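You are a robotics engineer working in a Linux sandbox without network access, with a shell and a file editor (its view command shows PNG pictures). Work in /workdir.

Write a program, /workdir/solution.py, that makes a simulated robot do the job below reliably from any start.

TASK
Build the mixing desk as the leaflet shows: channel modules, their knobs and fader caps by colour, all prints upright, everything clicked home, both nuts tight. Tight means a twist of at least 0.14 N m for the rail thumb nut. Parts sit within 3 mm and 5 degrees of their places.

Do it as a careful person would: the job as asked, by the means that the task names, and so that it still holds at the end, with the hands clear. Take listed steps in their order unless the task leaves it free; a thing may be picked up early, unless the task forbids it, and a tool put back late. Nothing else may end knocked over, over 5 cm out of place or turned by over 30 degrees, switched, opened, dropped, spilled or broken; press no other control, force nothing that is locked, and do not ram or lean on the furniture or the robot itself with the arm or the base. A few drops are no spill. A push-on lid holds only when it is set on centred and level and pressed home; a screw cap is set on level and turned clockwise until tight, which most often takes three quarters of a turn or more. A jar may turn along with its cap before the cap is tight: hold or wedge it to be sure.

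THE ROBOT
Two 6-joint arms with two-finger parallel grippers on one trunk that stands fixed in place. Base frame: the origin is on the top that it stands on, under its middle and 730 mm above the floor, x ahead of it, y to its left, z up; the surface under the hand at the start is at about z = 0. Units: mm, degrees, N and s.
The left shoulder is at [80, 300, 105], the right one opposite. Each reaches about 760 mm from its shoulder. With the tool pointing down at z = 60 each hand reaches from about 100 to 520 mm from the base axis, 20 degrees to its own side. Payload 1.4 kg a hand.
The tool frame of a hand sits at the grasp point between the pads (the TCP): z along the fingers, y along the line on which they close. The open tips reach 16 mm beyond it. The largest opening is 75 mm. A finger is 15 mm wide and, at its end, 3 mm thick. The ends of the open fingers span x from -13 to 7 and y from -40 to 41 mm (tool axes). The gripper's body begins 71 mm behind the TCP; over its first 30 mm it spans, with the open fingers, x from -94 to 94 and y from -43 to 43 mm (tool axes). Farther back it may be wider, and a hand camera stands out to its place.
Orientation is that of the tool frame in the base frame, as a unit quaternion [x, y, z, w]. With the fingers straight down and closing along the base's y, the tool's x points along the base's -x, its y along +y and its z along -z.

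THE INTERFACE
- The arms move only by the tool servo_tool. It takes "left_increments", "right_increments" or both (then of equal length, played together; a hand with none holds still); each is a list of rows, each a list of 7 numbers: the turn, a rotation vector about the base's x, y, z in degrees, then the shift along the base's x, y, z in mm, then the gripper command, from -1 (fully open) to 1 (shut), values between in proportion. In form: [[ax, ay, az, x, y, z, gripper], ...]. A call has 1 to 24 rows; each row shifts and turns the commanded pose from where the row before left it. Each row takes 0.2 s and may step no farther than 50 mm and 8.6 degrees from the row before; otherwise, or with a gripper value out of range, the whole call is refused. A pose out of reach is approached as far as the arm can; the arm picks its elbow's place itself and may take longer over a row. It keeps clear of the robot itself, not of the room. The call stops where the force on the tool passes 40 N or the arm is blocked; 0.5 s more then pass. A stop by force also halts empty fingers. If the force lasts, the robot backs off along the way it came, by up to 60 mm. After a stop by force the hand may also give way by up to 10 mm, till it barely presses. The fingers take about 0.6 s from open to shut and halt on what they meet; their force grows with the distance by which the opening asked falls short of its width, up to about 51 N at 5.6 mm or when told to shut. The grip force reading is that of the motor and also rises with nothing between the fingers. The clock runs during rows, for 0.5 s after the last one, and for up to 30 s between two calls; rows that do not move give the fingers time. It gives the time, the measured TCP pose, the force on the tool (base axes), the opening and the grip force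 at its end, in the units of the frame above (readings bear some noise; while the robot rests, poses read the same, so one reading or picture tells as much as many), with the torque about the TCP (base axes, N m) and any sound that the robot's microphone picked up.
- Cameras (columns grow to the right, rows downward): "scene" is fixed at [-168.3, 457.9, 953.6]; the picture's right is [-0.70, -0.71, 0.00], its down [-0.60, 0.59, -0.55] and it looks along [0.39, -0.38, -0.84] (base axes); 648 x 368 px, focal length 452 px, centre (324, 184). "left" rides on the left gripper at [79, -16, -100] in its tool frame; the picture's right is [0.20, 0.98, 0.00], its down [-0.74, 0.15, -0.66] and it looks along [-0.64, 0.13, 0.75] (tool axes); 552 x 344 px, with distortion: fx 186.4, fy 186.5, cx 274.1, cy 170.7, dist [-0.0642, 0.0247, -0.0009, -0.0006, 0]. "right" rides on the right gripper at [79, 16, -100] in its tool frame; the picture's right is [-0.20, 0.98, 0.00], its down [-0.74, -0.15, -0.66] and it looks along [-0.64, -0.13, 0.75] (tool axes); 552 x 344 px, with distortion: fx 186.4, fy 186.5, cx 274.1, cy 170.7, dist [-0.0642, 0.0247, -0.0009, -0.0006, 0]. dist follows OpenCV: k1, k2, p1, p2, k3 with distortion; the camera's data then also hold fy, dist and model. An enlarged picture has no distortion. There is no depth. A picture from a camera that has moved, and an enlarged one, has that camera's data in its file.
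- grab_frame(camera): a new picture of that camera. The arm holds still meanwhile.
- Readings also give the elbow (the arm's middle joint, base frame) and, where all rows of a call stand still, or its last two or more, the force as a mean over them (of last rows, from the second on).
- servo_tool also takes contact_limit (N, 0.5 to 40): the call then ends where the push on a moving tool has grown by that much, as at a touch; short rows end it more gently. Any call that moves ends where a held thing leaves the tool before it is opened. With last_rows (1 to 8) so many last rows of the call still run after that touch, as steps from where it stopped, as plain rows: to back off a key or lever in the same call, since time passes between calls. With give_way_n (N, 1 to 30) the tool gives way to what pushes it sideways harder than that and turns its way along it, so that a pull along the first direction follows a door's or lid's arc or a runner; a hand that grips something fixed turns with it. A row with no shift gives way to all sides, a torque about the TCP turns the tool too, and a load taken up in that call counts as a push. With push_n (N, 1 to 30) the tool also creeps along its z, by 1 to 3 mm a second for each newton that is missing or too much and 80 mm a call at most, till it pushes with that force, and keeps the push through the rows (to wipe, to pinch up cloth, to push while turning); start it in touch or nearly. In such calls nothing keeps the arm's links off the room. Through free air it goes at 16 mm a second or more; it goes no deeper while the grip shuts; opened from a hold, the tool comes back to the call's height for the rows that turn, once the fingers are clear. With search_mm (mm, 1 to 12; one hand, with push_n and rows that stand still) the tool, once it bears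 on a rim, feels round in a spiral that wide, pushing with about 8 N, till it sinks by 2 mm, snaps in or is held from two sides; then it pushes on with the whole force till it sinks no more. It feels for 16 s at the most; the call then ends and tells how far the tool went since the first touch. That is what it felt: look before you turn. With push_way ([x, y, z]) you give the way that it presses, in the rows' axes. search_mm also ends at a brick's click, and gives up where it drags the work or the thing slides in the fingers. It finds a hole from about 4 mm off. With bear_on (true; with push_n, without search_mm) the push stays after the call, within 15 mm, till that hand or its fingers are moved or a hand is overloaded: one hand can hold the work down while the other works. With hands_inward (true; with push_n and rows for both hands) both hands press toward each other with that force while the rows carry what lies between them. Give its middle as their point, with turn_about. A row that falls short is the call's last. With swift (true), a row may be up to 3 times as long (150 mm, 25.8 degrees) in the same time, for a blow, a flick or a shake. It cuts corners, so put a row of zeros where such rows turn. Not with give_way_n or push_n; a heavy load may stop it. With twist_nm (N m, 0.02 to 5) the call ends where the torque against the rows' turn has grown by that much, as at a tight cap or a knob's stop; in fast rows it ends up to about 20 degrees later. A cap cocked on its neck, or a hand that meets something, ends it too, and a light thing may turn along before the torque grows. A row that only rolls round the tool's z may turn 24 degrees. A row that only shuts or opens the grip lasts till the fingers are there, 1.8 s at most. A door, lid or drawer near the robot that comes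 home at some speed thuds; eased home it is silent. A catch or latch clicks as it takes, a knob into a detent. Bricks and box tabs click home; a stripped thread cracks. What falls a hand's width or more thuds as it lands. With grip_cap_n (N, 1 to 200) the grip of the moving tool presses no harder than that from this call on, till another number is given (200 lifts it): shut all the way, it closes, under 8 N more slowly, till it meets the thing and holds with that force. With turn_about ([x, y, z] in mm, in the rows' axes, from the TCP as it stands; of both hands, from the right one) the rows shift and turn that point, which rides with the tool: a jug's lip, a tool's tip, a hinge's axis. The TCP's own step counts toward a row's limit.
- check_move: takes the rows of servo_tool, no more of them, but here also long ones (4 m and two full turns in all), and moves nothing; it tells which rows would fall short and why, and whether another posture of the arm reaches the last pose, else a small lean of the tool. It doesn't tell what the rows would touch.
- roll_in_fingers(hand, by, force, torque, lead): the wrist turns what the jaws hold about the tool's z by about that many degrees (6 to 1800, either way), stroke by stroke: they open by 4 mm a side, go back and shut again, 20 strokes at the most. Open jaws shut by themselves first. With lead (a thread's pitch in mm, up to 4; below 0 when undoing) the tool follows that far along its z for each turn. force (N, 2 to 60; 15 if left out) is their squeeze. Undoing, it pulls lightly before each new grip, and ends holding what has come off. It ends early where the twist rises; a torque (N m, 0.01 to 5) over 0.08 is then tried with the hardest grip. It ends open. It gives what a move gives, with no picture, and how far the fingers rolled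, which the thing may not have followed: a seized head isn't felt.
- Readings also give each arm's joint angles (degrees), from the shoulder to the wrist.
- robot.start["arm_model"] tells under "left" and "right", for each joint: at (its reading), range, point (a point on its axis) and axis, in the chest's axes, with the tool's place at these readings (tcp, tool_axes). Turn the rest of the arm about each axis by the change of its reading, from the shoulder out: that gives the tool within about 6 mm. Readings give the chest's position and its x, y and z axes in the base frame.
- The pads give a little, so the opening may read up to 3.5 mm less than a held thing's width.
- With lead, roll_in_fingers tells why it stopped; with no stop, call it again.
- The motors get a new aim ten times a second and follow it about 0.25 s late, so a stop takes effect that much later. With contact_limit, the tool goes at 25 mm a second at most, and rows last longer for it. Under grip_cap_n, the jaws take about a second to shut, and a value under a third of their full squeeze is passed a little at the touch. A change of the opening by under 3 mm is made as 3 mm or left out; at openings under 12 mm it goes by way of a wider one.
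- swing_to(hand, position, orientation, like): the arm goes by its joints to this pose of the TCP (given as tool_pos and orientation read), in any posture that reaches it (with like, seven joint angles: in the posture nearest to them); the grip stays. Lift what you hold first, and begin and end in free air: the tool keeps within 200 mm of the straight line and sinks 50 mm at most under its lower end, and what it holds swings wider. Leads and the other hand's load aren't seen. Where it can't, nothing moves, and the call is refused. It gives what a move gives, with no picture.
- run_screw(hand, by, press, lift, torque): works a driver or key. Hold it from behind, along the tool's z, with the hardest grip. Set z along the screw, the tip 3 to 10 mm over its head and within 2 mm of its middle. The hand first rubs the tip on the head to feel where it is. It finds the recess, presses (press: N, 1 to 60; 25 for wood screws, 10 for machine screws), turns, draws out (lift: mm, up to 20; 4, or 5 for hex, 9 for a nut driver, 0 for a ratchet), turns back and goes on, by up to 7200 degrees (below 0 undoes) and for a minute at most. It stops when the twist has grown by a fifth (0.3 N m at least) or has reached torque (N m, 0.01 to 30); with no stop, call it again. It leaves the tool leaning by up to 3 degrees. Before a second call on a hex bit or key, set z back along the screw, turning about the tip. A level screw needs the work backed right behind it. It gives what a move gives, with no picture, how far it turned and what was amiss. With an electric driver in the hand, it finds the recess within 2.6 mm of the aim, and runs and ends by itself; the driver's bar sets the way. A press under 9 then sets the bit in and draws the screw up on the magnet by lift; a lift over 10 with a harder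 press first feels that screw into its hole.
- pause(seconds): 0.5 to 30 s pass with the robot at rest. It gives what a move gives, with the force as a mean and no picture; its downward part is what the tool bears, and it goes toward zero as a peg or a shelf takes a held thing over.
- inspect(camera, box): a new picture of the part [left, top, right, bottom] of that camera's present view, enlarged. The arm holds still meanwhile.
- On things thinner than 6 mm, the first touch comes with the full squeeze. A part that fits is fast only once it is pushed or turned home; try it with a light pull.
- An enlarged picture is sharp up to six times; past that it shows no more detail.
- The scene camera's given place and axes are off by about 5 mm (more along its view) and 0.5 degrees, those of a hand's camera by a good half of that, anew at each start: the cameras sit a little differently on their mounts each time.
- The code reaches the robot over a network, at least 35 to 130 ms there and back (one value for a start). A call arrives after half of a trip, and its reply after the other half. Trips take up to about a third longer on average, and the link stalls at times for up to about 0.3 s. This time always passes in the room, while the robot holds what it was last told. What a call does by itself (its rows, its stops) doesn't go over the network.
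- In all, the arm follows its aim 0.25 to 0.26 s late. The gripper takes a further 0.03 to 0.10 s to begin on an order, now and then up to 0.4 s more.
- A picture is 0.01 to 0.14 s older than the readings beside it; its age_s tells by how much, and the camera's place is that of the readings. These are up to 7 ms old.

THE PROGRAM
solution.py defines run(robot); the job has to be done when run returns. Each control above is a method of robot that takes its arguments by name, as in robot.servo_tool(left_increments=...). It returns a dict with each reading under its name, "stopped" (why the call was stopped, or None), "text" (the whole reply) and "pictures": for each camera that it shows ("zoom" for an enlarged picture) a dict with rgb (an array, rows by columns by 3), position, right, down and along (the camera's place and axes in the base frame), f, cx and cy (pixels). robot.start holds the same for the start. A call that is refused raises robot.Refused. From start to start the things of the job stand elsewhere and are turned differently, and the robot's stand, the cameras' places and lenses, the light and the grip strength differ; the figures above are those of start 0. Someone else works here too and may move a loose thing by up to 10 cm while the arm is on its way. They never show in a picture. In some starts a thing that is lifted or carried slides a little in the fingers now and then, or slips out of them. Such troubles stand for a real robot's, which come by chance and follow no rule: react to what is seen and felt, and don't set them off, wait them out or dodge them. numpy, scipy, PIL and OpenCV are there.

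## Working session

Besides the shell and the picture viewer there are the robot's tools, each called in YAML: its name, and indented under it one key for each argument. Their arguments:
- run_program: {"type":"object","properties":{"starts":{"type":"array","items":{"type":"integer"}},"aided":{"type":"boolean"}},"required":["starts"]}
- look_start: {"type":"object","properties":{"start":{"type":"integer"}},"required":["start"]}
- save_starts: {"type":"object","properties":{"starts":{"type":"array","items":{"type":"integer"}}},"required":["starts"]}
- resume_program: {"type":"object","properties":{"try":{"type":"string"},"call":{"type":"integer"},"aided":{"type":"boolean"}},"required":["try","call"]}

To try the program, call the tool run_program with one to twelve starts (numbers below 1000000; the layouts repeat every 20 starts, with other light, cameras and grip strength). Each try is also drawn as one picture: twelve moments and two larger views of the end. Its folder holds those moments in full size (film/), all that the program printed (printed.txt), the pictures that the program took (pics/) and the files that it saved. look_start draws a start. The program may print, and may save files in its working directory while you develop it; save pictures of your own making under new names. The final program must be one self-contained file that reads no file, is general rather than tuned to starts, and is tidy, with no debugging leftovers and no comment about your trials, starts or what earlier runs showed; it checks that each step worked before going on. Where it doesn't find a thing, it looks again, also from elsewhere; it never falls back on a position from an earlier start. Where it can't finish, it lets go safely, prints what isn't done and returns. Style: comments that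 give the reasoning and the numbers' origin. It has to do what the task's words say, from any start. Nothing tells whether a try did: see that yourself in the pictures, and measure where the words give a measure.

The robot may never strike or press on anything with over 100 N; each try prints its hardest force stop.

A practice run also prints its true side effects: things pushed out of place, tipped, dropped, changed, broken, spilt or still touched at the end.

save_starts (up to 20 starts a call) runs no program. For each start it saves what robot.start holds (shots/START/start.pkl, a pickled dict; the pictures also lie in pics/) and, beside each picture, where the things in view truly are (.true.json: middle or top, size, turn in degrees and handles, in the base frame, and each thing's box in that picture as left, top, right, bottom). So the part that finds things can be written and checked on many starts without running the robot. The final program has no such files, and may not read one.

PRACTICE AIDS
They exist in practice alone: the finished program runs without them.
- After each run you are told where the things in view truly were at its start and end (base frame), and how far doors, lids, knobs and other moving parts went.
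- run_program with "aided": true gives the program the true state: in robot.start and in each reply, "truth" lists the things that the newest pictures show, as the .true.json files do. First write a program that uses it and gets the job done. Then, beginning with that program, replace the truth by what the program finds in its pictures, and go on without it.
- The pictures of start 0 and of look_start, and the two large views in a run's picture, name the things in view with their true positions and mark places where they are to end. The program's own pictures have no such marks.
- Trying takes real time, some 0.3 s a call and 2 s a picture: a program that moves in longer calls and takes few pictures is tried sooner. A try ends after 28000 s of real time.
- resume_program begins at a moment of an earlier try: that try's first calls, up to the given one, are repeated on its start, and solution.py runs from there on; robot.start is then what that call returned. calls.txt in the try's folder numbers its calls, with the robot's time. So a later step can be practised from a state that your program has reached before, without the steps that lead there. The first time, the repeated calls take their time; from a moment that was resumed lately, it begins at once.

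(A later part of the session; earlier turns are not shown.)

```bash
cd /workdir; cat src/70_job.py
```

```text
# --------------------------------------------------------------------------
# Picking, fitting and putting down
# --------------------------------------------------------------------------

# How far a part may sit off its expected place in the fingers (tool axes): as it is
# taken, and once it has slid. It cannot leave the plane between the pads.
SNUG, SLID = leeway((1, 2, 1), (1, 0.8, 1)), leeway((2, 10, 2), (5, 1, 5))
# The joints' friction shows as up to FRICTION (N), so TOUCH is a sure sign of contact.
# Push fits take up to 30 N; at 40 N the robot would back off. PROBE is enough to get a
# part well into its hole. The arm gives 1 mm to STIFFNESS.
FRICTION, TOUCH, PROBE, FIRM, STIFFNESS = 3.0, 7.0, 13.0, 31.0, 1.7
# A part is lined up this far above its seat's rim.
HOVER = 3.0
# Where to aim (mm off the seat) at each try to get a part in.
AIMS = [(0, 0), (0, 0), (0, 0), (0.8, 0), (-0.8, 0), (0, 0.8), (0, -0.8)]
# The twist (N m) to give a nut. The job asks for 0.14, friction adds up to 0.1 to the
# reading, and the fingers would slip at 0.5. It grows by 0.04 in a step of a stroke.
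WRENCH, STROKE_STEP = 0.3, 12
# How often a part is taken up before the job is given up.
GOES = 12


class Job(Planner):
    """Builds the desk. While a part is held, self.arm is the arm that holds it."""

    def __init__(self, robot):
        super().__init__(robot, kit())
        self.width = self.taken = self.leeway = self.held = self.clicks = self.lifted = None

    def pick(self, part, whim):
        """Look at the part from just above, since it may have been moved, and take it."""
        for _ in range(3):
            (_, arm, tool, width, direct), before = self.choose(part, whim), part.T
            arm.span = open_for(width)
            self.go(arm, arm.joints(backed(tool, way_out(part, inv(before) @ tool))))
            if not self.inspect(arm, part):
                raise Setback("it is no longer where it was")
            step = step_of(part.T @ inv(before), part.middle)
            if norm(step[:3]) < 5 and norm(step[3:]) < 3:
                break
        else:
            raise Setback("its place stays unclear")
        tool = part.T @ inv(before) @ tool
        self.reach(arm, tool, way_out(part, inv(part.T) @ tool))
        # The fingers will push the part to their middle.
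        taken = inv(arm.tool) @ part.T
        self.taken = self.held = at(0, place(inv(tool) @ part.T)[1] - place(taken)[1], 0) @ taken
        self.arm, self.width, self.leeway, self.clicks = arm, width, SNUG, arm.clicks
        self.lifted = False
        arm.grip(0)
        self.check_grip()
        self.lifted = True
        arm.lower(-part.lift)
        self.look_at_load(part, arm.look(self.things(but=part), place(arm.tool @ self.held),
                                         part.shape.radius + 15))
        return direct

    def reach(self, arm, tool, distance):
        """Come in along the fingers, lined up before their tips pass the part."""
        arm.settle(backed(tool, distance - 3), 2.0)
        arm.glide(tool)
        arm.settle(tool, 1.2)

    def check_grip(self):
        # The pads give, so that the opening reads up to 3.5 mm less than the width.
        if not -4 < self.arm.opening - self.width < 2.5:
            raise Setback("it is not between the fingers as it should be")

    def look_at_load(self, part, view):
        """See how the part sits in the fingers."""
        self.check_grip()
        tool = self.arm.tool
        axes = np.kron(np.eye(2), tool[:3, :3])
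        found = fit([(part.shape, tool @ self.taken)], view, axes @ self.leeway)
        if found.score < part.least_score + 0.15:
            slid = fit([(part.shape, tool @ self.taken)], view, axes @ SLID)
            if slid.score > found.score + 0.1:
                found, self.taken, self.leeway = slid, inv(tool) @ slid.T, 2 * SNUG
        if found.score < part.least_score - 0.15:
            raise Setback("it is not to be seen between the fingers")
        self.held = inv(tool) @ found.T
        self.arm.load = balls(apply(self.held, part.skin[::3]), 2)
        return found

    def look_at_desk(self, arm, view, loose):
        """Fit the desk with the modules that have clicked into it."""
        fixed = [p for p in self.parts if p.done and isinstance(p, Module)]
        known = [(p.shape, p.T) for p in self.parts if p.T is not None and p not in (*fixed, loose)]
        view.blockers += known
        desk = fit([(DESK, HERE), *((p.shape, p.seat) for p in fixed)], view, arm.spread(),
                   np.zeros(3))
        if desk.score < 0.45 or desk.length < 200:
            raise Setback("the desk is not seen well enough")
        return desk

    def locate(self, part):
        """Where the held part is on the desk, from one picture that shows both."""
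        arm = self.arm
        view = arm.look([], apply(arm.tool @ self.held, part.shape.centre), 75)
        load = self.look_at_load(part, view)
        view.blockers.append((part.shape, load.T))
        arm.anchor(view, self.look_at_desk(arm, view, part))
        return arm.tool @ self.held, load.covariance

    def set_on(self, part, seat):
        """Line the part up above a seat by pictures, then move it just past the rim.

        Each move errs by about 0.6 mm and the seats forgive about 1.4 mm, so
        there is no use in lining up more finely than to a millimetre.
        """
        above = at(0, 0, part.entry + HOVER) @ seat
        for round_ in range(8):
            T, _ = self.locate(part)
            off = apply(T, part.feet) - apply(above, part.feet)
            if (norm(off[:, :2]).max() < 0.9 + 0.05 * round_ and abs(off[:, 2]).max() < 2
                    and angle_between(T[:3, 2], Z) < 1.5):
                break
            self.arm.glide(above @ inv(self.held), gain=0.9)
        self.arm.glide(at(0, 0, -HOVER - 2) @ above @ inv(self.held), gain=0.9)

    def press(self, limit, clicks):
        """Go down in short steps till a new click is heard or the part pushes back with that
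        force. The hand gives way to what pushes it aside, lest the part jam."""
        arm = self.arm
        for _ in range(20):
            if arm.clicks > clicks or arm.force[2] > limit:
                break
            aside = arm.force[:2] - np.clip(arm.force[:2], -FRICTION, FRICTION)
            down = min(1.5 + (limit - arm.force[2]) / 4, 5)
            arm.glide(at(aside / STIFFNESS / 2, -down) @ arm.tool)
        return arm.clicks > clicks

    def ease(self, more=0):
        """Take back the push, so that the hand does not spring down when it opens."""
        self.arm.lower(-max(self.arm.force[2], 0) / STIFFNESS - more)

    def touched(self, part, T, doubt, height):
        """The part rests on a rim of known height. That tells its distance from the camera,
        which the pictures leave in doubt."""
        step, _ = heighten(doubt + 1e-3 * np.eye(6), Z, height - place(T)[2], 0.3)
        T = nudge(step, apply(T, part.shape.centre)) @ T
        self.taken, self.leeway = inv(self.arm.tool) @ T, SNUG / 3

    def insert(self, part, seat):
        """Feel the part into its seat, then push it home."""
        rim, clicks = place(seat)[2] + part.entry, self.clicks
        for aim in AIMS:
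            self.set_on(part, at(aim, 0) @ seat)
            if self.press(PROBE if part.snaps else TOUCH, clicks):
                return
            T, doubt = self.locate(part)
            if place(T)[2] < rim - 2.5:
                if part.snaps:
                    self.press(FIRM, clicks)
                return
            self.touched(part, T, doubt, rim)
            self.ease(HOVER)
        raise Setback("it does not go in")

    def let_go(self, part):
        """Open and draw back along the fingers."""
        arm, part.T = self.arm, self.arm.tool @ self.held
        self.arm, arm.load = None, arm.load[:0]
        arm.grip(open_for(self.width))
        arm.glide(backed(arm.tool, way_out(part, inv(self.held))))

    def find_on_desk(self, arm, part):
        """Fit a part that should be in its seat, against the desk in the same picture."""
        view = arm.look([], part.middle, 75)
        robot = list(view.blockers)
        view.blockers.append((part.shape, part.T))
        desk = self.look_at_desk(arm, view, part)
        view.blockers = robot + [(shape, desk.T @ T) for shape, T in self.things(but=part)]
        found = fit([(part.shape, desk.T @ part.T)], view, leeway(2, 1.5))
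        arm.learn(view, desk)
        arm.anchor(view, desk)
        return found._replace(T=inv(desk.T) @ found.T)

    def near_seat(self, arm, part, rise=0):
        """Whether a picture shows it in its seat, or up to a rise above, as well as the job asks."""
        found = self.find_on_desk(arm, part)
        off = apply(found.T, part.shape.centre) - apply(part.seat, part.shape.centre)
        return (found.score > part.least_score - 0.15 and norm(off[:2]) < 2.5
                and -3 < off[2] < 2 + rise and angle_between(found.T[:3, 2], Z) < 5)

    def seat(self, part, tool):
        arm, seat = self.arm, tool @ self.held
        self.go(arm, arm.joints(at(0, 0, part.lift - 5) @ tool), but=part)
        self.insert(part, seat)
        self.ease()
        self.let_go(part)
        part.T = at(0, 0, part.thread) @ seat
        # A click is surer than a picture, and what has clicked must not be pulled at.
        if not self.near_seat(arm, part, part.thread) and arm.clicks == self.clicks:
            raise Setback("it does not sit in its seat")
        part.seated, part.done = True, not part.thread
        self.furnish()

    def put_down(self, part, tool):
        arm = self.arm
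        self.go(arm, arm.joints(at(0, 0, part.lift) @ tool), but=part)
        arm.glide(at(0, 0, 2) @ tool)
        self.set_down(part)

    def set_down(self, part):
        """Lower the hand till it or the part touches, and let go."""
        self.press(TOUCH - 2, np.inf)
        self.ease(1)
        self.let_go(part)
        part.forget()

    def carry(self, part, direct, whim=0):
        """Take the held part to its seat, or to a place where it can be held better."""
        arm, hold = self.arm, inv(self.held)
        cost, tools = self.site(arm, self.room(arm, but=part), part, part.seat,
                                Holds(hold[None], np.array([self.width]), None))
        if not (direct and np.isfinite(cost[0])):
            detour = self.layover(arm, part, hold, self.width, *self.outlook(part, 0))
            if detour.cost < cost[0] + whim:
                return self.put_down(part, detour.tool)
        if not np.isfinite(cost[0] + whim):
            raise Setback("there is no place to take it to")
        self.seat(part, tools[0])

    # The nuts

    def stroke(self, part):
        """The arm and the tool's poses for the longest easy clockwise turn of a nut."""
        holds = part.holds.T[part.holds.cost == 0]
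        # Held at this height, the pads are on the knurl all the way down the thread.
        tools = at(0, 0, 2.5) @ part.seat @ turn(Z, np.arange(0, -360, -STROKE_STEP)) @ holds[:, None]
        offers = []
        for arm in self.arms:
            cost = self.posture_cost(arm, tools)
            able = np.isfinite(cost)
            cost[able] += self.crowding(arm, self.room(arm, but=part), tools[able],
                                        np.full(able.sum(), part.holds.width[0]))
            way_in = self.posture_cost(arm, backed(tools, BACK))
            for hold, first in np.argwhere(np.isfinite(way_in)):
                run = np.roll(np.arange(cost.shape[1]), -first)
                run = run[:np.argmin(np.r_[cost[hold, run] < 4, False])]
                if len(run) > 3:
                    offers.append((len(run) - 2 * cost[hold, run].mean(), arm, tools[hold, run]))
        if not offers:
            raise Setback("no hand can turn it")
        return max(offers, key=lambda offer: offer[0])[1:]

    def wind(self, arm, path):
        """Turn through joint angles; from where the twist rises go on in short steps, reading
        it at rest. Returns whether it has reached WRENCH."""
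        with contextlib.suppress(Setback):
            arm.play(path, swift=True, twist_nm=0.15)
        left = path[np.argmin(norm(path - arm.q)) + 1:]
        for q in left:
            if arm.torque[2] > WRENCH or norm(arm.force) > 20:
                break
            arm.play([q], rest=3, swift=True)
        return arm.torque[2] > WRENCH

    def tighten(self, part):
        """Run a nut down its thread stroke by stroke, till it is tight on the rail."""
        arm, tools = self.stroke(part)
        opening = open_for(part.holds.width[0])
        arm.span = opening
        self.go(arm, arm.joints(backed(tools[0], BACK)))
        if not self.near_seat(arm, part, part.thread):
            part.seated = False
            raise Setback("it is not on its stud")
        self.reach(arm, tools[0], BACK)
        # Sinking by more than the pitch gives a light push, so that the thread takes.
        sunk = tools.copy()
        sunk[:, 2, 3] -= np.linspace(1, 2.5, len(tools))
        forth, back = arm.joints(sunk), arm.joints(tools[::-1])
        tight = False
        # The thread is some seven turns long.
        for _ in range(10 * 360 // (STROKE_STEP * (len(tools) - 1))):
            arm.grip(0)
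            tight = arm.opening > 15 and self.wind(arm, forth)
            arm.grip(opening)
            arm.play(back[np.argmin(norm(back - arm.q)):], swift=True)
            if tight:
                break
        arm.glide(backed(tools[0], BACK))
        part.T = part.seat if tight else part.T
        part.done = tight and self.near_seat(arm, part)
        if not part.done:
            raise Setback("it does not come tight on the rail")

    # The whole job

    def recover(self, part):
        """After a setback: get rid of what is held without dropping it, and draw back."""
        arm = self.arm
        if arm and arm.opening > 4 and self.lifted and arm.clicks == self.clicks:
            with contextlib.suppress(Setback):
                if place(arm.tool @ self.held)[2] < place(part.seat)[2] + part.lift - 8:
                    arm.lower(-part.lift)
                self.carry(part, False, np.inf)
            if self.arm:
                with contextlib.suppress(Setback):
                    self.set_down(part)
        with contextlib.suppress(Setback):
            if self.arm:
                self.let_go(part)
            for arm in self.arms:
                if not self.parked(arm) and place(arm.tool)[2] < 60:
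                    arm.grip(max(arm.span, arm.opening + 6))
                    arm.glide(backed(arm.tool, 20))
        if not part.seated:
            part.forget()

    def fit_part(self, part, whim):
        """One go at a part."""
        if not part.seated:
            self.find(part)
            if whim:
                # What seems to be in the way may have been moved, or misread.
                for near in self.parts:
                    if near.T is not None and not near.seated and norm(near.middle - part.middle) < 80:
                        self.confirm(near, 1)
                self.find(part)
            self.carry(part, self.pick(part, whim))
        if part.seated and not part.done:
            self.tighten(part)

    def build(self):
        self.find_desk()
        for arm in self.arms:
            self.calibrate(arm)
        self.survey(self.parts, np.zeros(3), (300, 500))
        for part in self.parts:
            self.confirm(part)
        self.assemble()

    def assemble(self):
        for part in self.parts:
            setbacks = 0
            for _ in range(GOES):
                if part.done:
                    break
                try:
                    self.fit_part(part, 0.7 * max(setbacks - 1, 0))
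                except Setback as why:
                    print(f"{part.name}: {why}")
                    setbacks += 1
                    self.recover(part)
            if not part.done:
                raise Setback(f"the {part.name} could not be fitted")


def run(robot):
    job = Job(robot)
    try:
        job.build()
    except Setback as why:
        print(f"Giving up: {why}")
    for arm in job.arms:
        with contextlib.suppress(Setback):
            job.park(arm)
    left = [part.name for part in job.parts if not part.done]
    print(f"Not done: {', '.join(left)}" if left else "The desk is built.")
```

```bash
cd /workdir; cat src/10_geometry.py src/20_shapes.py
```

```text
import contextlib
import functools
import itertools
from collections import namedtuple

import cv2
import numpy as np
from numpy.linalg import inv
from scipy.ndimage import gaussian_filter1d, maximum_filter1d
from scipy.spatial.transform import Rotation


class Setback(Exception):
    """A step did not work; the part has to be looked at and tried anew."""


# --------------------------------------------------------------------------
# Poses: 4 x 4 matrices or arrays of them, in mm and degrees
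# --------------------------------------------------------------------------

X, Y, Z = np.eye(3)
HERE = np.eye(4)


def at(*place):
    T = np.eye(4)
    T[:3, 3] = np.hstack(place)
    return T


def turn(axis, angle):
    """A turn about a unit axis; an array of angles gives an array of poses."""
    angle = np.radians(np.asarray(angle, float))[..., None, None]
    x, y, z = axis
    K = np.array([[0, -z, y, 0], [z, 0, -x, 0], [-y, x, 0, 0], [0, 0, 0, 0]])
    return HERE + np.sin(angle) * K + (1 - np.cos(angle)) * (K @ K)


def place(T):
    return T[..., :3, 3]


def rotvec(T):
    return Rotation.from_matrix(T[..., :3, :3]).as_rotvec(degrees=True)


def apply(T, points):
    turned = np.asarray(points, float) @ T[..., :3, :3].swapaxes(-1, -2)
    return turned + (place(T)[..., None, :] if np.ndim(points) > 1 else place(T))


def nudge(step, pivot=np.zeros(3)):
    """The move that turns by the vector step[:3] about the pivot and shifts by step[3:]."""
    return at(pivot + step[3:]) @ turn(unit(step[:3]), norm(step[:3])) @ at(-pivot)


def step_of(move, pivot):
    """The step for which nudge(step, pivot) is that move."""
    return np.r_[rotvec(move), apply(move, pivot) - pivot]


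def norm(v):
    return np.linalg.norm(v, axis=-1)


def unit(v):
    return v / (norm(v)[..., None] + 1e-12)


def dot(a, b):
    return (a * b).sum(-1)


def angle_between(a, b):
    return np.degrees(np.arccos(np.clip(dot(unit(a), unit(b)), -1, 1)))


def swing(a, b):
    """The smallest turn that takes direction a to direction b, as a vector."""
    return unit(np.cross(a, b)) * angle_between(a, b)


# --------------------------------------------------------------------------
# Shapes: a few convex solids and the marks printed on them
# --------------------------------------------------------------------------

NO_HUE = np.zeros(3)


class Solid:
    """A convex body between two anticlockwise rings of points.

    hue: the paint's colour direction, if it has one. soft: the radius by which
    its edges are rounded beyond the rings. seen: how far its edges can be
    trusted to show in a picture (0: it only hides things and is in the way).
    """

    def __init__(self, lower, upper, hue=NO_HUE, soft=0.0, seen=1.0):
        self.lower, self.upper = np.array(lower, float), np.array(upper, float)
        self.hue, self.soft, self.seen = hue, soft, seen
        self.corners = np.vstack([self.lower, self.upper])
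        sides = unit(np.cross(np.roll(self.lower, -1, 0) - self.lower, self.upper - self.lower))
        axis = unit(np.cross(self.lower[1] - self.lower[0], self.lower[2] - self.lower[1]))
        self.normals = np.vstack([sides, -axis, axis])
        anchors = np.vstack([self.lower, self.lower[0], self.upper[0]])
        self.offsets = dot(self.normals, anchors) + soft
        self.centre = self.corners.mean(0)
        self.radius = norm(self.corners - self.centre).max() + soft
        self.hull = self.skin(max(self.radius / 8, 3))

    def edges(self):
        """Each edge's ends, the normals beside it and whether it is a sharp one."""
        n, N = len(self.lower), self.normals
        for i in range(n):
            j = (i + 1) % n
            yield self.lower[i], self.lower[j], N[i], N[n], True
            yield self.upper[i], self.upper[j], N[i], N[n + 1], True
            yield self.lower[j], self.upper[j], N[i], N[j], n <= 8

    def skin(self, pitch):
        """Points all over its surface, about a pitch apart."""
        def between(a, b):
            return np.linspace(a, b, 1 + int(np.ceil(norm(b - a).max() / pitch)))

        outward = [unit(self.normals[:-2] + np.roll(self.normals[:-2], 1, 0)) + n
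                   for n in self.normals[-2:]]
        lower, upper = (ring + self.soft * out
                        for ring, out in zip((self.lower, self.upper), outward))
        rings = np.vstack([between(lower, upper), between(lower, lower.mean(0)),
                           between(upper, upper.mean(0))])
        points = np.vstack([*rings, between(rings, np.roll(rings, -1, 1)).reshape(-1, 3)])
        return points[np.unique(np.floor(points / pitch), axis=0, return_index=True)[1]]

    def gaps(self, points):
        """Distances of points from the solid, never too large; negative inside."""
        return (points @ self.normals.T - self.offsets).max(-1)

    def hides(self, points, eye, margin):
        """Which points the solid, grown by the margin, hides from the eye."""
        start = points @ self.normals.T - self.offsets - margin
        slope = (eye - points) @ self.normals.T
        with np.errstate(divide="ignore", invalid="ignore"):
            t = -start / slope
        enter = np.where(slope < 0, t, 0).max(1)
        leave = np.where(slope >= 0, t, 1).min(1)
        return enter < leave


def rectangle(x, y, z):
    return [(x[0], y[0], z), (x[1], y[0], z), (x[1], y[1], z), (x[0], y[1], z)]


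def circle(radius, z, middle=(0, 0), sides=24):
    a = (np.arange(sides) + 0.5) * 2 * np.pi / sides
    return np.c_[middle[0] + radius * np.cos(a), middle[1] + radius * np.sin(a), np.full(sides, z)]


def span(middle, length):
    return middle - length / 2, middle + length / 2


def box(x, y, z, soft=0.0, **looks):
    x, y, z = ((low + soft, high - soft) for low, high in (x, y, z))
    return Solid(rectangle(x, y, z[0]), rectangle(x, y, z[1]), soft=soft, **looks)


def drum(radii, z, middle=(0, 0), sides=24, **looks):
    return Solid(*(circle(r, height, middle, sides) for r, height in zip(radii, z)), **looks)


# A flat mark: its anticlockwise outline, the hue inside it less the hue
# outside, and whether it is lighter (1) or darker (-1) than its ground.
Mark = namedtuple("Mark", "outline hue light", defaults=(NO_HUE, 0))


class Shape:
    """Solids and marks, with points spread along all their edges."""

    def __init__(self, solids, marks=(), pitch=2.0):
        self.solids, self.marks = solids, marks
        rows = []

        def spread_along(a, b, *features):
            count = max(1, round(norm(b - a) / pitch))
            for t in (np.arange(count) + 0.5) / count:
                rows.append((a + t * (b - a), unit(b - a), norm(b - a) / count, *features))

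        for index, s in enumerate(solids):
            for a, b, n1, n2, sharp in s.edges():
                spread_along(a, b, n1, n2, unit(n1 + n2), sharp and s.soft < 1, s.hue, 0,
                             s.soft, s.seen, index)
        for mark in marks:
            ring = np.array(mark.outline, float)
            face = unit(np.cross(ring[1] - ring[0], ring[2] - ring[1]))
            for a, b in zip(ring, np.roll(ring, -1, 0)):
                spread_along(a, b, face, face, unit(np.cross(b - a, face)), True, mark.hue,
                             mark.light, 0, 1, -1)
        (self.points, self.along, self.length, self.n1, self.n2, self.out, self.sharp, self.hue,
         self.light, self.soft, self.seen, self.owner) = (np.array(c) for c in zip(*rows))
        self.corners = np.vstack([s.corners for s in solids])
        self.balls = np.array([[*s.centre, s.radius] for s in solids])
        self.centre = solids[0].centre
        self.radius = max(norm(s.corners - self.centre).max() + s.soft for s in solids)

    def hides(self, points, eye, margin, owner=-1):
        """Which points it hides from the eye; a solid does not hide its own edges."""
        hidden = np.zeros(len(points), bool)
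        to_solids = self.balls[:, :3] - eye
        passes = (dot(to_solids, to_solids) - (unit(points - eye) @ to_solids.T) ** 2
                  < (self.balls[:, 3] + abs(margin)) ** 2)
        for index in np.flatnonzero(passes.any(0)):
            near = passes[:, index] & ~hidden & (owner != index)
            hidden[near] = self.solids[index].hides(points[near], eye, margin)
        return hidden

    def gaps(self, points):
        return np.min([s.gaps(points) for s in self.solids], 0)


# --------------------------------------------------------------------------
# The kit. Sizes were measured in enlarged pictures. All places are given from
# the middle of the desk's top: x to the rear, y to the left, z up. A part's
# frame lies in the middle of the face that it sits on and has these axes once
# the part is fitted with its print upright.
# --------------------------------------------------------------------------

def hue_of(*rgb):
    return unit(np.array(rgb) - np.mean(rgb))


PAINTS = {"red": hue_of(200, 45, 45), "yellow": hue_of(235, 200, 40),
          "green": hue_of(50, 160, 80), "blue": hue_of(45, 95, 200)}
WOOD, ORANGE = hue_of(215, 170, 115), hue_of(230, 120, 30)

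BOARD, TABLE = -38.0, -48.0
SLOTS = {colour: (-36.0, 113.0 - 52 * i) for i, colour in enumerate(PAINTS)}
STUDS, STUD_HEIGHT = ((36.8, 87.1), (36.8, -16.9)), 40.3
BATTERY_SLOT, METER_SLOT, AERIAL_SOCKET = (84.6, 31.0), (70.7, -103.9), (85.0, 118.6)
MASTER_SHAFT, PHONES_SHAFT = (-61.5, -106.9), (3.4, -106.9)
MODULE_HEIGHT, TAB_HEIGHT, GAIN_X, FADER_X = 19.7, 7.6, 34.2, -27.7
CARD_DEPTH, PLUG_DEPTH, SHAFT_HEIGHT, TANG_HEIGHT, RAIL_HEIGHT = 11.0, 15.0, 12.3, 10.2, 20.0
KNOB_GAP, CAP_GAP = 1.5, 1.0
AERIAL_BLOCK, BLOCK_TOP, RACK_TOP = (24.5, -319.4), BOARD + 18, BOARD + 13


def patch(middle, size, z, hue=NO_HUE, light=0):
    return Mark(rectangle(span(middle[0], size[0]), span(middle[1], size[1]), z), hue, light)


def strokes(z, width, *lines, hue=NO_HUE):
    """Dark print: each line is given as x, y, x, y, ... of its corners."""
    marks = []
    for line in lines:
        corners = np.c_[np.reshape(line, (-1, 2)), np.full(len(line) // 2, z)]
        for a, b in zip(corners, corners[1:]):
            side = width / 2 * unit(np.cross(Z, b - a))
            marks.append(Mark([a - side, b - side, b + side, a + side], hue, -1))
    return marks


def bore(radius, z, middle=(0, 0)):
    """The mouth of a hole: on the underside at z = 0, else on top."""
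    return Mark(circle(radius, z, middle)[::1 if z else -1], light=-1)


def card(x=span(0, 1.6), y=span(0, 1.6)):
    """The circuit card under a part, which plugs into a slot of the desk."""
    return box(x, y, (-CARD_DEPTH, 0), seen=0.3)


def shaft(middle, z):
    """A potentiometer's shaft with the flat hexagonal nut at its foot."""
    return [drum((5.8, 5.8), (z, z + 1), middle, 6, seen=0),
            drum((3, 3), (z + 1, z + SHAFT_HEIGHT), middle, 12)]


def desk_shape():
    solids = [box((-110.6, 108.5), (-142, 142), (BOARD, 0), seen=0.3)]
    for y in ((142.7, 152), (-150.9, -140.2)):
        solids.append(box((-112.5, 108.5), y, (BOARD, 1.3), 1.5, hue=WOOD, seen=0.3))
    solids += [drum((2.8, 2.8), (0, STUD_HEIGHT), middle, 12) for middle in STUDS]
    solids += shaft(MASTER_SHAFT, 0) + shaft(PHONES_SHAFT, 0)
    marks = [patch((-103.4, SLOTS[c][1]), (12.4, 35.4), 0, PAINTS[c]) for c in PAINTS]
    frames = [(middle, (77.7, 10.2)) for middle in SLOTS.values()]
    for middle, size in frames + [(BATTERY_SLOT, (10.2, 48)), (METER_SLOT, (36.2, 10.2))]:
        marks += [patch(middle, size, 0, light=1),
                  patch(middle, np.subtract(size, 6.4), 0, light=-1)]
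    marks += [Mark(circle(6.9, 0.5, AERIAL_SOCKET), light=1), bore(3.4, 0.5, AERIAL_SOCKET)]
    return Shape(solids, marks, 3)


def board_shape():
    """The board that the desk is fixed to, with the aerial's block and the racks' bars."""
    solids = [box((-166.7, 344), (-348.6, 399), (TABLE, BOARD)),
              box(*(span(middle, 28) for middle in AERIAL_BLOCK), (BOARD, BLOCK_TOP))]
    bars = [(-9, 10, (176, 402)), (90.7, 10, (176, 402)),
            (91.3, 7, (-340, -281)), (114.8, 7, (-340, -281))]
    solids += [box(span(x, width), y, (BOARD, RACK_TOP)) for x, width, y in bars]
    solids += [box((82, 128), span(y, 7), (BOARD, RACK_TOP)) for y in (-225, -189)]
    return Shape(solids, pitch=6)


def print_on(colour):
    """Hue and lightness of the print: black on yellow, white on the rest."""
    return (NO_HUE, -1) if colour == "yellow" else (-PAINTS[colour], 1)


def module_shape(colour):
    top = MODULE_HEIGHT
    solids = [box((-60, 60), (-17.3, 17.3), (0, top), 0.99, hue=PAINTS[colour]),
              box((60, 82), (-12, 12), (0, TAB_HEIGHT)), card(x=(-35, 35)),
              box(span(FADER_X, 7.8), (-1.05, 1.05), (top, top + TANG_HEIGHT))]
    marks = [patch((-23.8, 0), (55.5, 2.9), top, light=-1)]
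    marks += [patch((-50.6 + 6.63 * k, y), (0.8, 5.6), top, *print_on(colour))
              for k in range(9) for y in (-8.9, 8.9)]
    return Shape(solids + shaft((GAIN_X, 0), top), marks, 3)


def rail_shape():
    holes = [bore(3.9, z, (0, y)) for z in (0, RAIL_HEIGHT) for y in (-52, 52)]
    return Shape([box((-9, 9), (-98, 98), (0, RAIL_HEIGHT))], holes, 3)


def nut_shape():
    """A knurled drum on a narrower collar."""
    solids = [drum((10.9, 10.9), (3.9, 14.4)), drum((7, 7), (0, 3.9), seen=0.3)]
    return Shape(solids, [bore(3.2, 15), bore(3.2, 0)])


def knob_shape(radii, height, disc, hue=NO_HUE, light=1):
    """A fluted cone with a metal disc on top and the bore beneath."""
    marks = [Mark(circle(disc, height), -hue, light), bore(3.1, 0)]
    return Shape([drum(radii, (0, height - 0.7), hue=hue)], marks)


def cap_shape(colour):
    body = box((-11.8, 11.8), (-7.8, 7.8), (0, 16), 1.5, hue=PAINTS[colour])
    slot = Mark(rectangle(span(0, 9), span(0, 2.8), 0)[::-1], light=-1)
    return Shape([body], [patch((0, 0), (2.3, 14.1), 16, *print_on(colour)), slot], 1.5)


def battery_shape():
    """Its marks are the straight strokes of the word BATTERY."""
    stems = [(0.9, y, 9.3, y) for y in (26.4, 7.9, 0.7, -4.3, -12.4)]
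    bars = [(8.6, 11.4, 8.6, -10), (5.1, -5.2, 5.1, -9.8), (1.6, -5.2, 1.6, -10)]
    word = strokes(26, 1.6, *stems, *bars, (0.9, 18.2, 9.3, 15.1, 0.9, 11.9),
                   (0.9, -22.8, 4.3, -22.8), (9.3, -19.7, 4.3, -22.8, 9.3, -25.9))
    body = box((-16.9, 16.9), (-35, 35), (0, 26), 2, hue=ORANGE)
    return Shape([body, card(y=(-20.5, 6.5)), card(y=(9.5, 20.5))], word)


def meter_shape():
    """Its marks are the face, the scale with its red end, the needle and the letters VU."""
    marks = [patch((0, 0), (31.5, 45.1), 22, light=1),
             *strokes(22, 0.9, (1.3, 18, 5.5, 12, 7.8, 5.5, 8.4, 0, 7.3, -7.5),
                      (3.2, 17.2, -13.8, 4.2)),
             *strokes(22, 1.7, (7.3, -7.5, 5, -13, 1.4, -17.6), hue=PAINTS["red"]),
             *strokes(22, 1.2, (-5.8, 5.6, -11.8, 3.3, -5.8, 1),
                      (-5.8, -0.7, -11.2, -0.7, -11.2, -4.8, -5.8, -4.8))]
    return Shape([box((-19, 19), (-26, 26), (0, 22), 1.5), card(x=(-14.5, 14.5))], marks)


def aerial_shape():
    return Shape([drum((6.5, 4.6), (13.5, 74.5)), drum((6.5, 6.5), (0, 13.5)),
                  drum((3, 3), (-PLUG_DEPTH, 0), sides=12)])
```

```bash
cd /workdir; cat src/30_vision.py src/35_room.py
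```

```text
# --------------------------------------------------------------------------
# Fitting shapes to pictures by their edges
# --------------------------------------------------------------------------

# Edge strength is the step in brightness per pixel over the brightness itself.
# Grain gives about 0.01, a clean edge 0.05 to 0.4.
CLEAR_EDGE = 0.05
# Blur and lighting make a part look larger or smaller by this much (mm) all round.
SIZE_DOUBT = 0.1

Edges = namedtuple("Edges", "pixel across gain points hue light loose weight length")
Fit = namedtuple("Fit", "T score length information covariance")
CHANCE = np.random.default_rng(0).standard_normal((500, 6))

# Range of hue (degrees) and least saturation of each paint. The table's wood
# has a hue of about 35 and a saturation of up to 0.5.
TONES = {"red": (-20, 13, 0.45), "orange": (13, 32, 0.62), "yellow": (39, 66, 0.53),
         "green": (95, 170, 0.3), "blue": (200, 245, 0.36)}


def tones(rgb):
    """For each paint, which pixels of a picture have it."""
    hue, saturation, value = cv2.split(cv2.cvtColor(rgb, cv2.COLOR_RGB2HSV))
    return {name: ((hue - low) % 360 < high - low) & (saturation > least) & (value > 35)
            for name, (low, high, least) in TONES.items()}


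class View:
    """A picture, the camera's pose and the (shape, pose) pairs that may hide things in it."""

    def __init__(self, picture, T, blockers=()):
        self.T, self.blockers = T, list(blockers)
        self.focal = np.array([picture["f"], picture.get("fy", picture["f"])])
        # The given centre counts from the picture's corner, arrays from a pixel's middle.
        self.centre = np.array([picture["cx"], picture["cy"]]) - 0.5
        self.dist = picture.get("dist", np.zeros(5))
        self.rgb = cv2.GaussianBlur(picture["rgb"].astype(np.float32), (0, 0), 0.6)
        self.size = np.array(self.rgb.shape[1::-1])

    @property
    def eye(self):
        return place(self.T)

    def tones(self):
        return tones(self.rgb)

    def taken(self):
        """A mask of the known parts, with a margin."""
        solids = [(s, T) for shape, T in self.blockers if shape.marks for s in shape.solids]
        return cv2.dilate(self.covered((s, T) for s, T in solids if s.hue.any()), disc(4))

    def project(self, points):
        """Pixels of points; those behind the camera land far outside the picture."""
        local = (points - self.eye) @ self.T[:3, :3]
        depth = np.maximum(local[..., 2], 1e-3)
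        x, y = (np.clip(local[..., k] / depth, -3, 3) for k in (0, 1))
        k1, k2, p1, p2, k3 = self.dist
        r = x * x + y * y
        bulge = 1 + r * (k1 + r * (k2 + r * k3))
        bent = [x * bulge + 2 * p1 * x * y + p2 * (r + 2 * x * x),
                y * bulge + 2 * p2 * x * y + p1 * (r + 2 * y * y)]
        return np.stack(bent, -1) * self.focal + self.centre

    def rays(self, pixels):
        K = np.array([[self.focal[0], 0, self.centre[0]], [0, self.focal[1], self.centre[1]],
                      [0, 0, 1]])
        flat = cv2.undistortPoints(np.reshape(pixels, (-1, 1, 2)).astype(float), K, self.dist)
        return unit(np.c_[flat[:, 0], np.ones(len(flat))] @ self.T[:3, :3].T)

    def inside(self, pixels, border=3):
        return ((pixels > border) & (pixels < self.size - 1 - border)).all(-1)

    def colours(self, pixels):
        """The colours at a two-dimensional array of pixels."""
        return cv2.remap(self.rgb, pixels.astype(np.float32), None, cv2.INTER_CUBIC,
                         borderMode=cv2.BORDER_REPLICATE)

    def shows(self, points):
        return self.inside(self.project(points)) & ~self.hidden(points)

    def paint(self, points):
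        """The colours at those of the points that are in view."""
        column, row = np.rint(self.project(points[self.shows(points)])).astype(int).T
        return self.rgb[row, column]

    def hidden(self, points, others=()):
        hidden = np.zeros(len(points), bool)
        for shape, T in (*self.blockers, *others):
            back = inv(T)
            hidden |= shape.hides(apply(back, points), apply(back, self.eye), -0.15)
        return hidden

    def shows_well(self, points):
        """Which points are near, seen steeply enough and clear of the border and the hand."""
        around = points + 15 * np.array([X, Y, -X, -Y])[:, None]
        shown = self.inside(self.project(around), 10).all(0) & ~self.hidden(points)
        shown &= self.hidden(around.reshape(-1, 3) + 40 * Z).reshape(4, -1).sum(0) == 0
        return shown & (norm(self.eye - points) < 400) & (angle_between(self.eye - points, Z) < 52)

    def covered(self, solids):
        """A mask of the pixels that (solid, pose) pairs take up."""
        mask = np.zeros(self.size[::-1], np.uint8)
        for solid, T in solids:
            points = apply(T, solid.hull)
            points = points[angle_between(points - self.eye, self.T[:3, 2]) < 80]
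            if len(points):
                cv2.fillConvexPoly(mask, cv2.convexHull(self.project(points).astype(np.int32)), 1)
        return mask

    def edges(self, shape, T, others=()):
        """The points of a shape's outline, creases and marks that this picture shows."""
        eye = apply(inv(T), self.eye)
        way = unit(eye - shape.points)
        front1, front2 = dot(way, shape.n1), dot(way, shape.n2)
        rim = (front1 > 0) != (front2 > 0)
        flat = (np.minimum(front1, front2) > 0.12) & shape.sharp
        i = np.flatnonzero((rim | flat) & (shape.seen > 0))
        side = unit(np.cross(shape.along[i], way[i]))
        side *= np.sign(dot(side, shape.out[i]) + 1e-9)[:, None]
        local = shape.points[i] + shape.soft[i, None] * np.where(rim[i, None], side, shape.out[i])
        keep = self.inside(self.project(apply(T, local)))
        keep[keep] = ~shape.hides(local[keep], eye, -0.15, shape.owner[i[keep]])
        keep[keep] = ~self.hidden(apply(T, local[keep]), others)
        i, points, side = i[keep], apply(T, local[keep]), side[keep] @ T[:3, :3].T
        pixel = self.project(points)
        rates = np.stack([self.project(points + 0.1 * e) - pixel for e in np.eye(3)], -1) * 10
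        tangent = unit(dot(rates, (shape.along[i] @ T[:3, :3].T)[:, None]))
        across = tangent[:, ::-1] * [1, -1]
        gain = (rates * across[..., None]).sum(1)
        sign = np.sign(dot(gain, side))[:, None]
        crease, mark = ~rim[i] & (shape.owner[i] >= 0), shape.owner[i] < 0
        hue = shape.hue[i] * ~crease[:, None]
        # Any step counts where nothing is known about the two sides, and a little otherwise.
        known = (norm(hue) > 0) | (shape.light[i] != 0)
        loose = np.where(known, np.where(mark, 0, 0.25), 1)
        weight = shape.seen[i] * np.where(crease, 0.3, 1)
        return Edges(pixel, across * sign, gain * sign, points, hue, shape.light[i], loose, weight,
                     shape.length[i])

    def responses(self, edges, offsets):
        """How much the picture looks like each edge at the offsets (px) across it."""
        step = offsets[1] - offsets[0]
        pixels = edges.pixel[:, None] + edges.across[:, None] * offsets[:, None]
        beside = edges.across[:, None, ::-1] * [1, -1]
        profile = sum(self.colours(pixels + k * beside) for k in (-1.2, 0, 1.2)) / 3
        change = gaussian_filter1d(profile, 0.7 / step, axis=1, order=1, mode="nearest") / step
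        level = gaussian_filter1d(profile.mean(-1), 3 / step, axis=1, mode="nearest") + 20
        light = change.mean(-1)
        # Shade scales a colour; what is left of the change is one of hue.
        tint = change - profile * (light / (profile.mean(-1) + 1))[..., None]
        wanted = -1.5 * dot(tint, edges.hue[:, None]) - light * edges.light[:, None]
        anything = np.sqrt(light ** 2 + 2 * dot(tint, tint))
        return (np.maximum(wanted, 0) + edges.loose[:, None] * anything) / level


def clarity(response):
    return response ** 2 / (response ** 2 + (CLEAR_EDGE / 2) ** 2)


def nearest_edges(view, edges, reach):
    """Offset (px) and clarity of the best edge within reach of each expected one."""
    offsets = np.arange(-reach - 2, reach + 2.01, 0.5)
    R = view.responses(edges, offsets)
    before, here, after = R[:, :-2], R[:, 1:-1], R[:, 2:]
    peak = (here >= before) & (here > after) & (abs(offsets[1:-1]) <= reach)
    worth = peak * np.sqrt(here) * np.exp(-0.5 * (offsets[1:-1] / reach) ** 2)
    rows, k = np.arange(len(R)), worth.argmax(1)
    a, b, c = before[rows, k], here[rows, k], after[rows, k]
    fine = np.clip(0.25 * (c - a) / (2 * b - a - c + 1e-9), -0.5, 0.5)
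    return offsets[k + 1] + fine, clarity(b) * peak[rows, k]


def weakest_side(view, shape, T):
    """The least share of edges met among those that face one way. Furniture offers
    long straight edges, but seldom ones that close all round."""
    edges = view.edges(shape, T)
    met = nearest_edges(view, edges, 2 + round(0.2 * np.median(norm(edges.gain))))[1]
    facing = np.maximum(edges.across @ circle(1, 0, sides=12)[:, :2].T, 0) ** 6
    length = edges.weight * edges.length
    return (((length * met) @ facing + 2) / (length @ facing + 2)).min()


def slopes(edges, pivot):
    """Pixels by which each edge moves across itself for a unit of each part of a step."""
    return np.c_[np.radians(np.cross(edges.points - pivot, edges.gain)), edges.gain]


def leeway(turn, shift):
    """Standard deviations of a step, as a matrix that scales six unit variables."""
    return np.diag(np.r_[np.broadcast_to(turn, 3), np.broadcast_to(shift, 3)].astype(float))


def search(view, edges, pivot, spread):
    """The step within the spread that lays most edges on the picture's, and their share.

    Edges are taken to move only across themselves, so one strip of pixels for
    each serves all guesses. The guesses close in on the best in five rounds.
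    """
    edges = Edges(*(column[::1 + len(edges.pixel) // 300] for column in edges))
    J = slopes(edges, pivot) @ spread
    sway = np.median(norm(J))
    reach = int(np.clip(3 * sway + 3, 5, 60))
    R = clarity(view.responses(edges, np.arange(-reach, reach + 1.0)))
    best, rows = np.zeros(6), np.arange(len(R))
    for width in (1.2, 0.7, 0.4, 0.2, 0.1):
        slack = max(0.35 * width * sway, 0.6)
        blurred = gaussian_filter1d(maximum_filter1d(R, 1 + 2 * int(slack / 2), axis=1), slack, 1)
        guesses = np.vstack([best, best + width * CHANCE])
        k = np.clip(np.rint(guesses @ J.T).astype(int) + reach, 0, 2 * reach)
        worth = blurred[rows, k] @ edges.weight * np.exp(-0.008 * dot(guesses, guesses))
        best = guesses[worth.argmax()]
    return best, worth.max() / edges.weight.sum()


def merit(found):
    """Edges met speak for a fit, edges missed against it."""
    return (found.score - 0.35) * found.length


def fit(items, view, spread, pivot=None, rough=True):
    """Move the (shape, pose) pairs as one until their edges lie on the picture's.

    The spread (see leeway) says how far from the given pose the truth may be.
    Returns the first pair's new pose, the share of edges met, their length and,
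    for a step about the pivot, the picture's information and the covariance left.
    """
    shape, T = items[0]
    pivot = apply(T, shape.centre) if pivot is None else pivot
    z, result = np.zeros(6), None
    for reach in (None, None, 3, 2, 1.5) if rough else (3, 2, 1.5):
        step = spread @ z
        moved = [(s, nudge(step, pivot) @ P) for s, P in items]
        each = [view.edges(*item, moved[:k] + moved[k + 1:]) for k, item in enumerate(moved)]
        edges = Edges(*(np.concatenate(column) for column in zip(*each)))
        if len(edges.pixel) < 12:
            return Fit(T, 0.0, 0.0, np.zeros((6, 6)), spread @ spread.T)
        if reach is None:
            narrow = 0.4 if z.any() else 1.0
            z = z + narrow * search(view, edges, pivot + step[3:], narrow * spread)[0]
            continue
        # The models are true to about 0.15 mm, which is more than a pixel when zoomed in.
        scale = np.maximum(1, 0.2 * norm(edges.gain))
        offset, clear = nearest_edges(view, edges, reach * round(np.median(scale)))
        # A seventh unknown lets the whole be a little larger or smaller than its model.
        G = slopes(edges, pivot + step[3:])
        swell = SIZE_DOUBT * dot(edges.gain, edges.points - pivot - step[3:]) / shape.radius
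        J, left = np.c_[G @ spread, swell], offset
        # Neighbouring points share their errors: a picture counts as some 60 at most.
        trust = edges.weight * clear * 60 / (60 + len(G)) / (0.5 * scale) ** 2
        for width in (reach, reach / 2, reach / 3):
            w = trust / (1 + (left / (width * scale)) ** 2)
            doubt = inv((J.T * w) @ J + np.eye(7))
            change = doubt @ (J.T @ (w * offset) - np.r_[z, 0])
            left = offset - J @ change
        z = z + change[:6]
        length = edges.weight * edges.length
        met = length @ (clear * np.exp(-0.5 * (left / scale) ** 2))
        result = Fit(nudge(spread @ z, pivot) @ T, met / length.sum(), length.sum(),
                     (G.T * w) @ G, spread @ doubt[:6, :6] @ spread.T)
    return result


# --------------------------------------------------------------------------
# What is in the way
# --------------------------------------------------------------------------

def disc(radius):
    return cv2.getStructuringElement(cv2.MORPH_ELLIPSE, (2 * radius + 1, 2 * radius + 1))


def at_height(eye, rays, z):
    return eye + rays * ((z - eye[2]) / np.minimum(rays[..., 2:], -1e-3))


class Room:
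    """The height of everything on the table, as a map of 2 mm cells."""

    CELL, CORNER, CELLS = 2.0, np.array([-520.0, -900.0]), np.array([450, 900])
    # The map is also kept with everything grown sideways by so many cells.
    GROWTH = np.array([0, 1, 2, 4, 7, 12, 20, 28, 36])

    def __init__(self, items, under=None):
        self.height = under.height.copy() if under else np.full(self.CELLS, TABLE, np.float32)
        for shape, T in items:
            for solid in shape.solids:
                self.add(solid, T)

    def cells(self, points):
        index = np.rint((points[..., :2] - self.CORNER) / self.CELL).astype(int)
        return tuple(np.moveaxis(np.clip(index, 0, self.CELLS - 1), -1, 0))

    def add(self, solid, T):
        corners = apply(T, solid.corners)
        rows, columns = (np.arange(index[0], index[1] + 1) for index in
                         self.cells(np.array([corners.min(0) - 4, corners.max(0) + 4])))
        normals = solid.normals @ T[:3, :3].T
        # Half a cell is added sideways, so that thin things fall on one.
        offsets = solid.offsets + normals @ place(T) + norm(normals[:, :2]) * self.CELL / 2
        x, y = self.CORNER[0] + self.CELL * rows, self.CORNER[1] + self.CELL * columns
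        rise = np.where(abs(normals[:, 2]) < 1e-6, 1e-6, normals[:, 2])
        z = (offsets - x[:, None, None] * normals[:, 0] - y[:, None] * normals[:, 1]) / rise
        top, bottom = z[..., rise > 0].min(-1), z[..., rise < 0].max(-1)
        window = np.ix_(rows, columns)
        self.height[window] = np.maximum(self.height[window], np.where(top > bottom, top, TABLE))

    def height_at(self, points):
        return self.height[self.cells(points)]

    def grown(self):
        maps = [self.height]
        for by in np.diff(self.GROWTH):
            maps.append(cv2.dilate(maps[-1], disc(by)))
        return np.stack(maps, -1)

    def gaps(self, points, radii):
        """The clearance of balls. Heights are known better than places and count double."""
        above = (points[..., 2] - radii).astype(np.float32)[..., None]
        beside = ((self.GROWTH + 0.5) * self.CELL - radii[:, None]).astype(np.float32)
        return np.minimum(2 * (above - self.grown[self.cells(points)]), beside).max(-1)

    def ground(self, eye, ray, rise):
        """The height of what a thing lies on whose middle is on the ray, so far above it."""
        points = at_height(eye, ray, np.arange(60, TABLE - 1, -2)[:, None] + rise)
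        heights = self.height_at(points)
        height = heights[np.argmax(heights >= points[:, 2] - rise - 0.1)]
        # Parts lie between the racks' bars and beside the block rather than on them.
        return height if height > BLOCK_TOP + 1 else min(height, BOARD)

    def shows(self, points, eyes):
        """Whether nothing stands between points and eyes, but for the first 20 mm."""
        way = eyes - points
        ray = np.linspace(points + 20 * unit(way), points + 0.8 * way, 40)
        return (ray[..., 2] > self.height_at(ray)).all(0)
```

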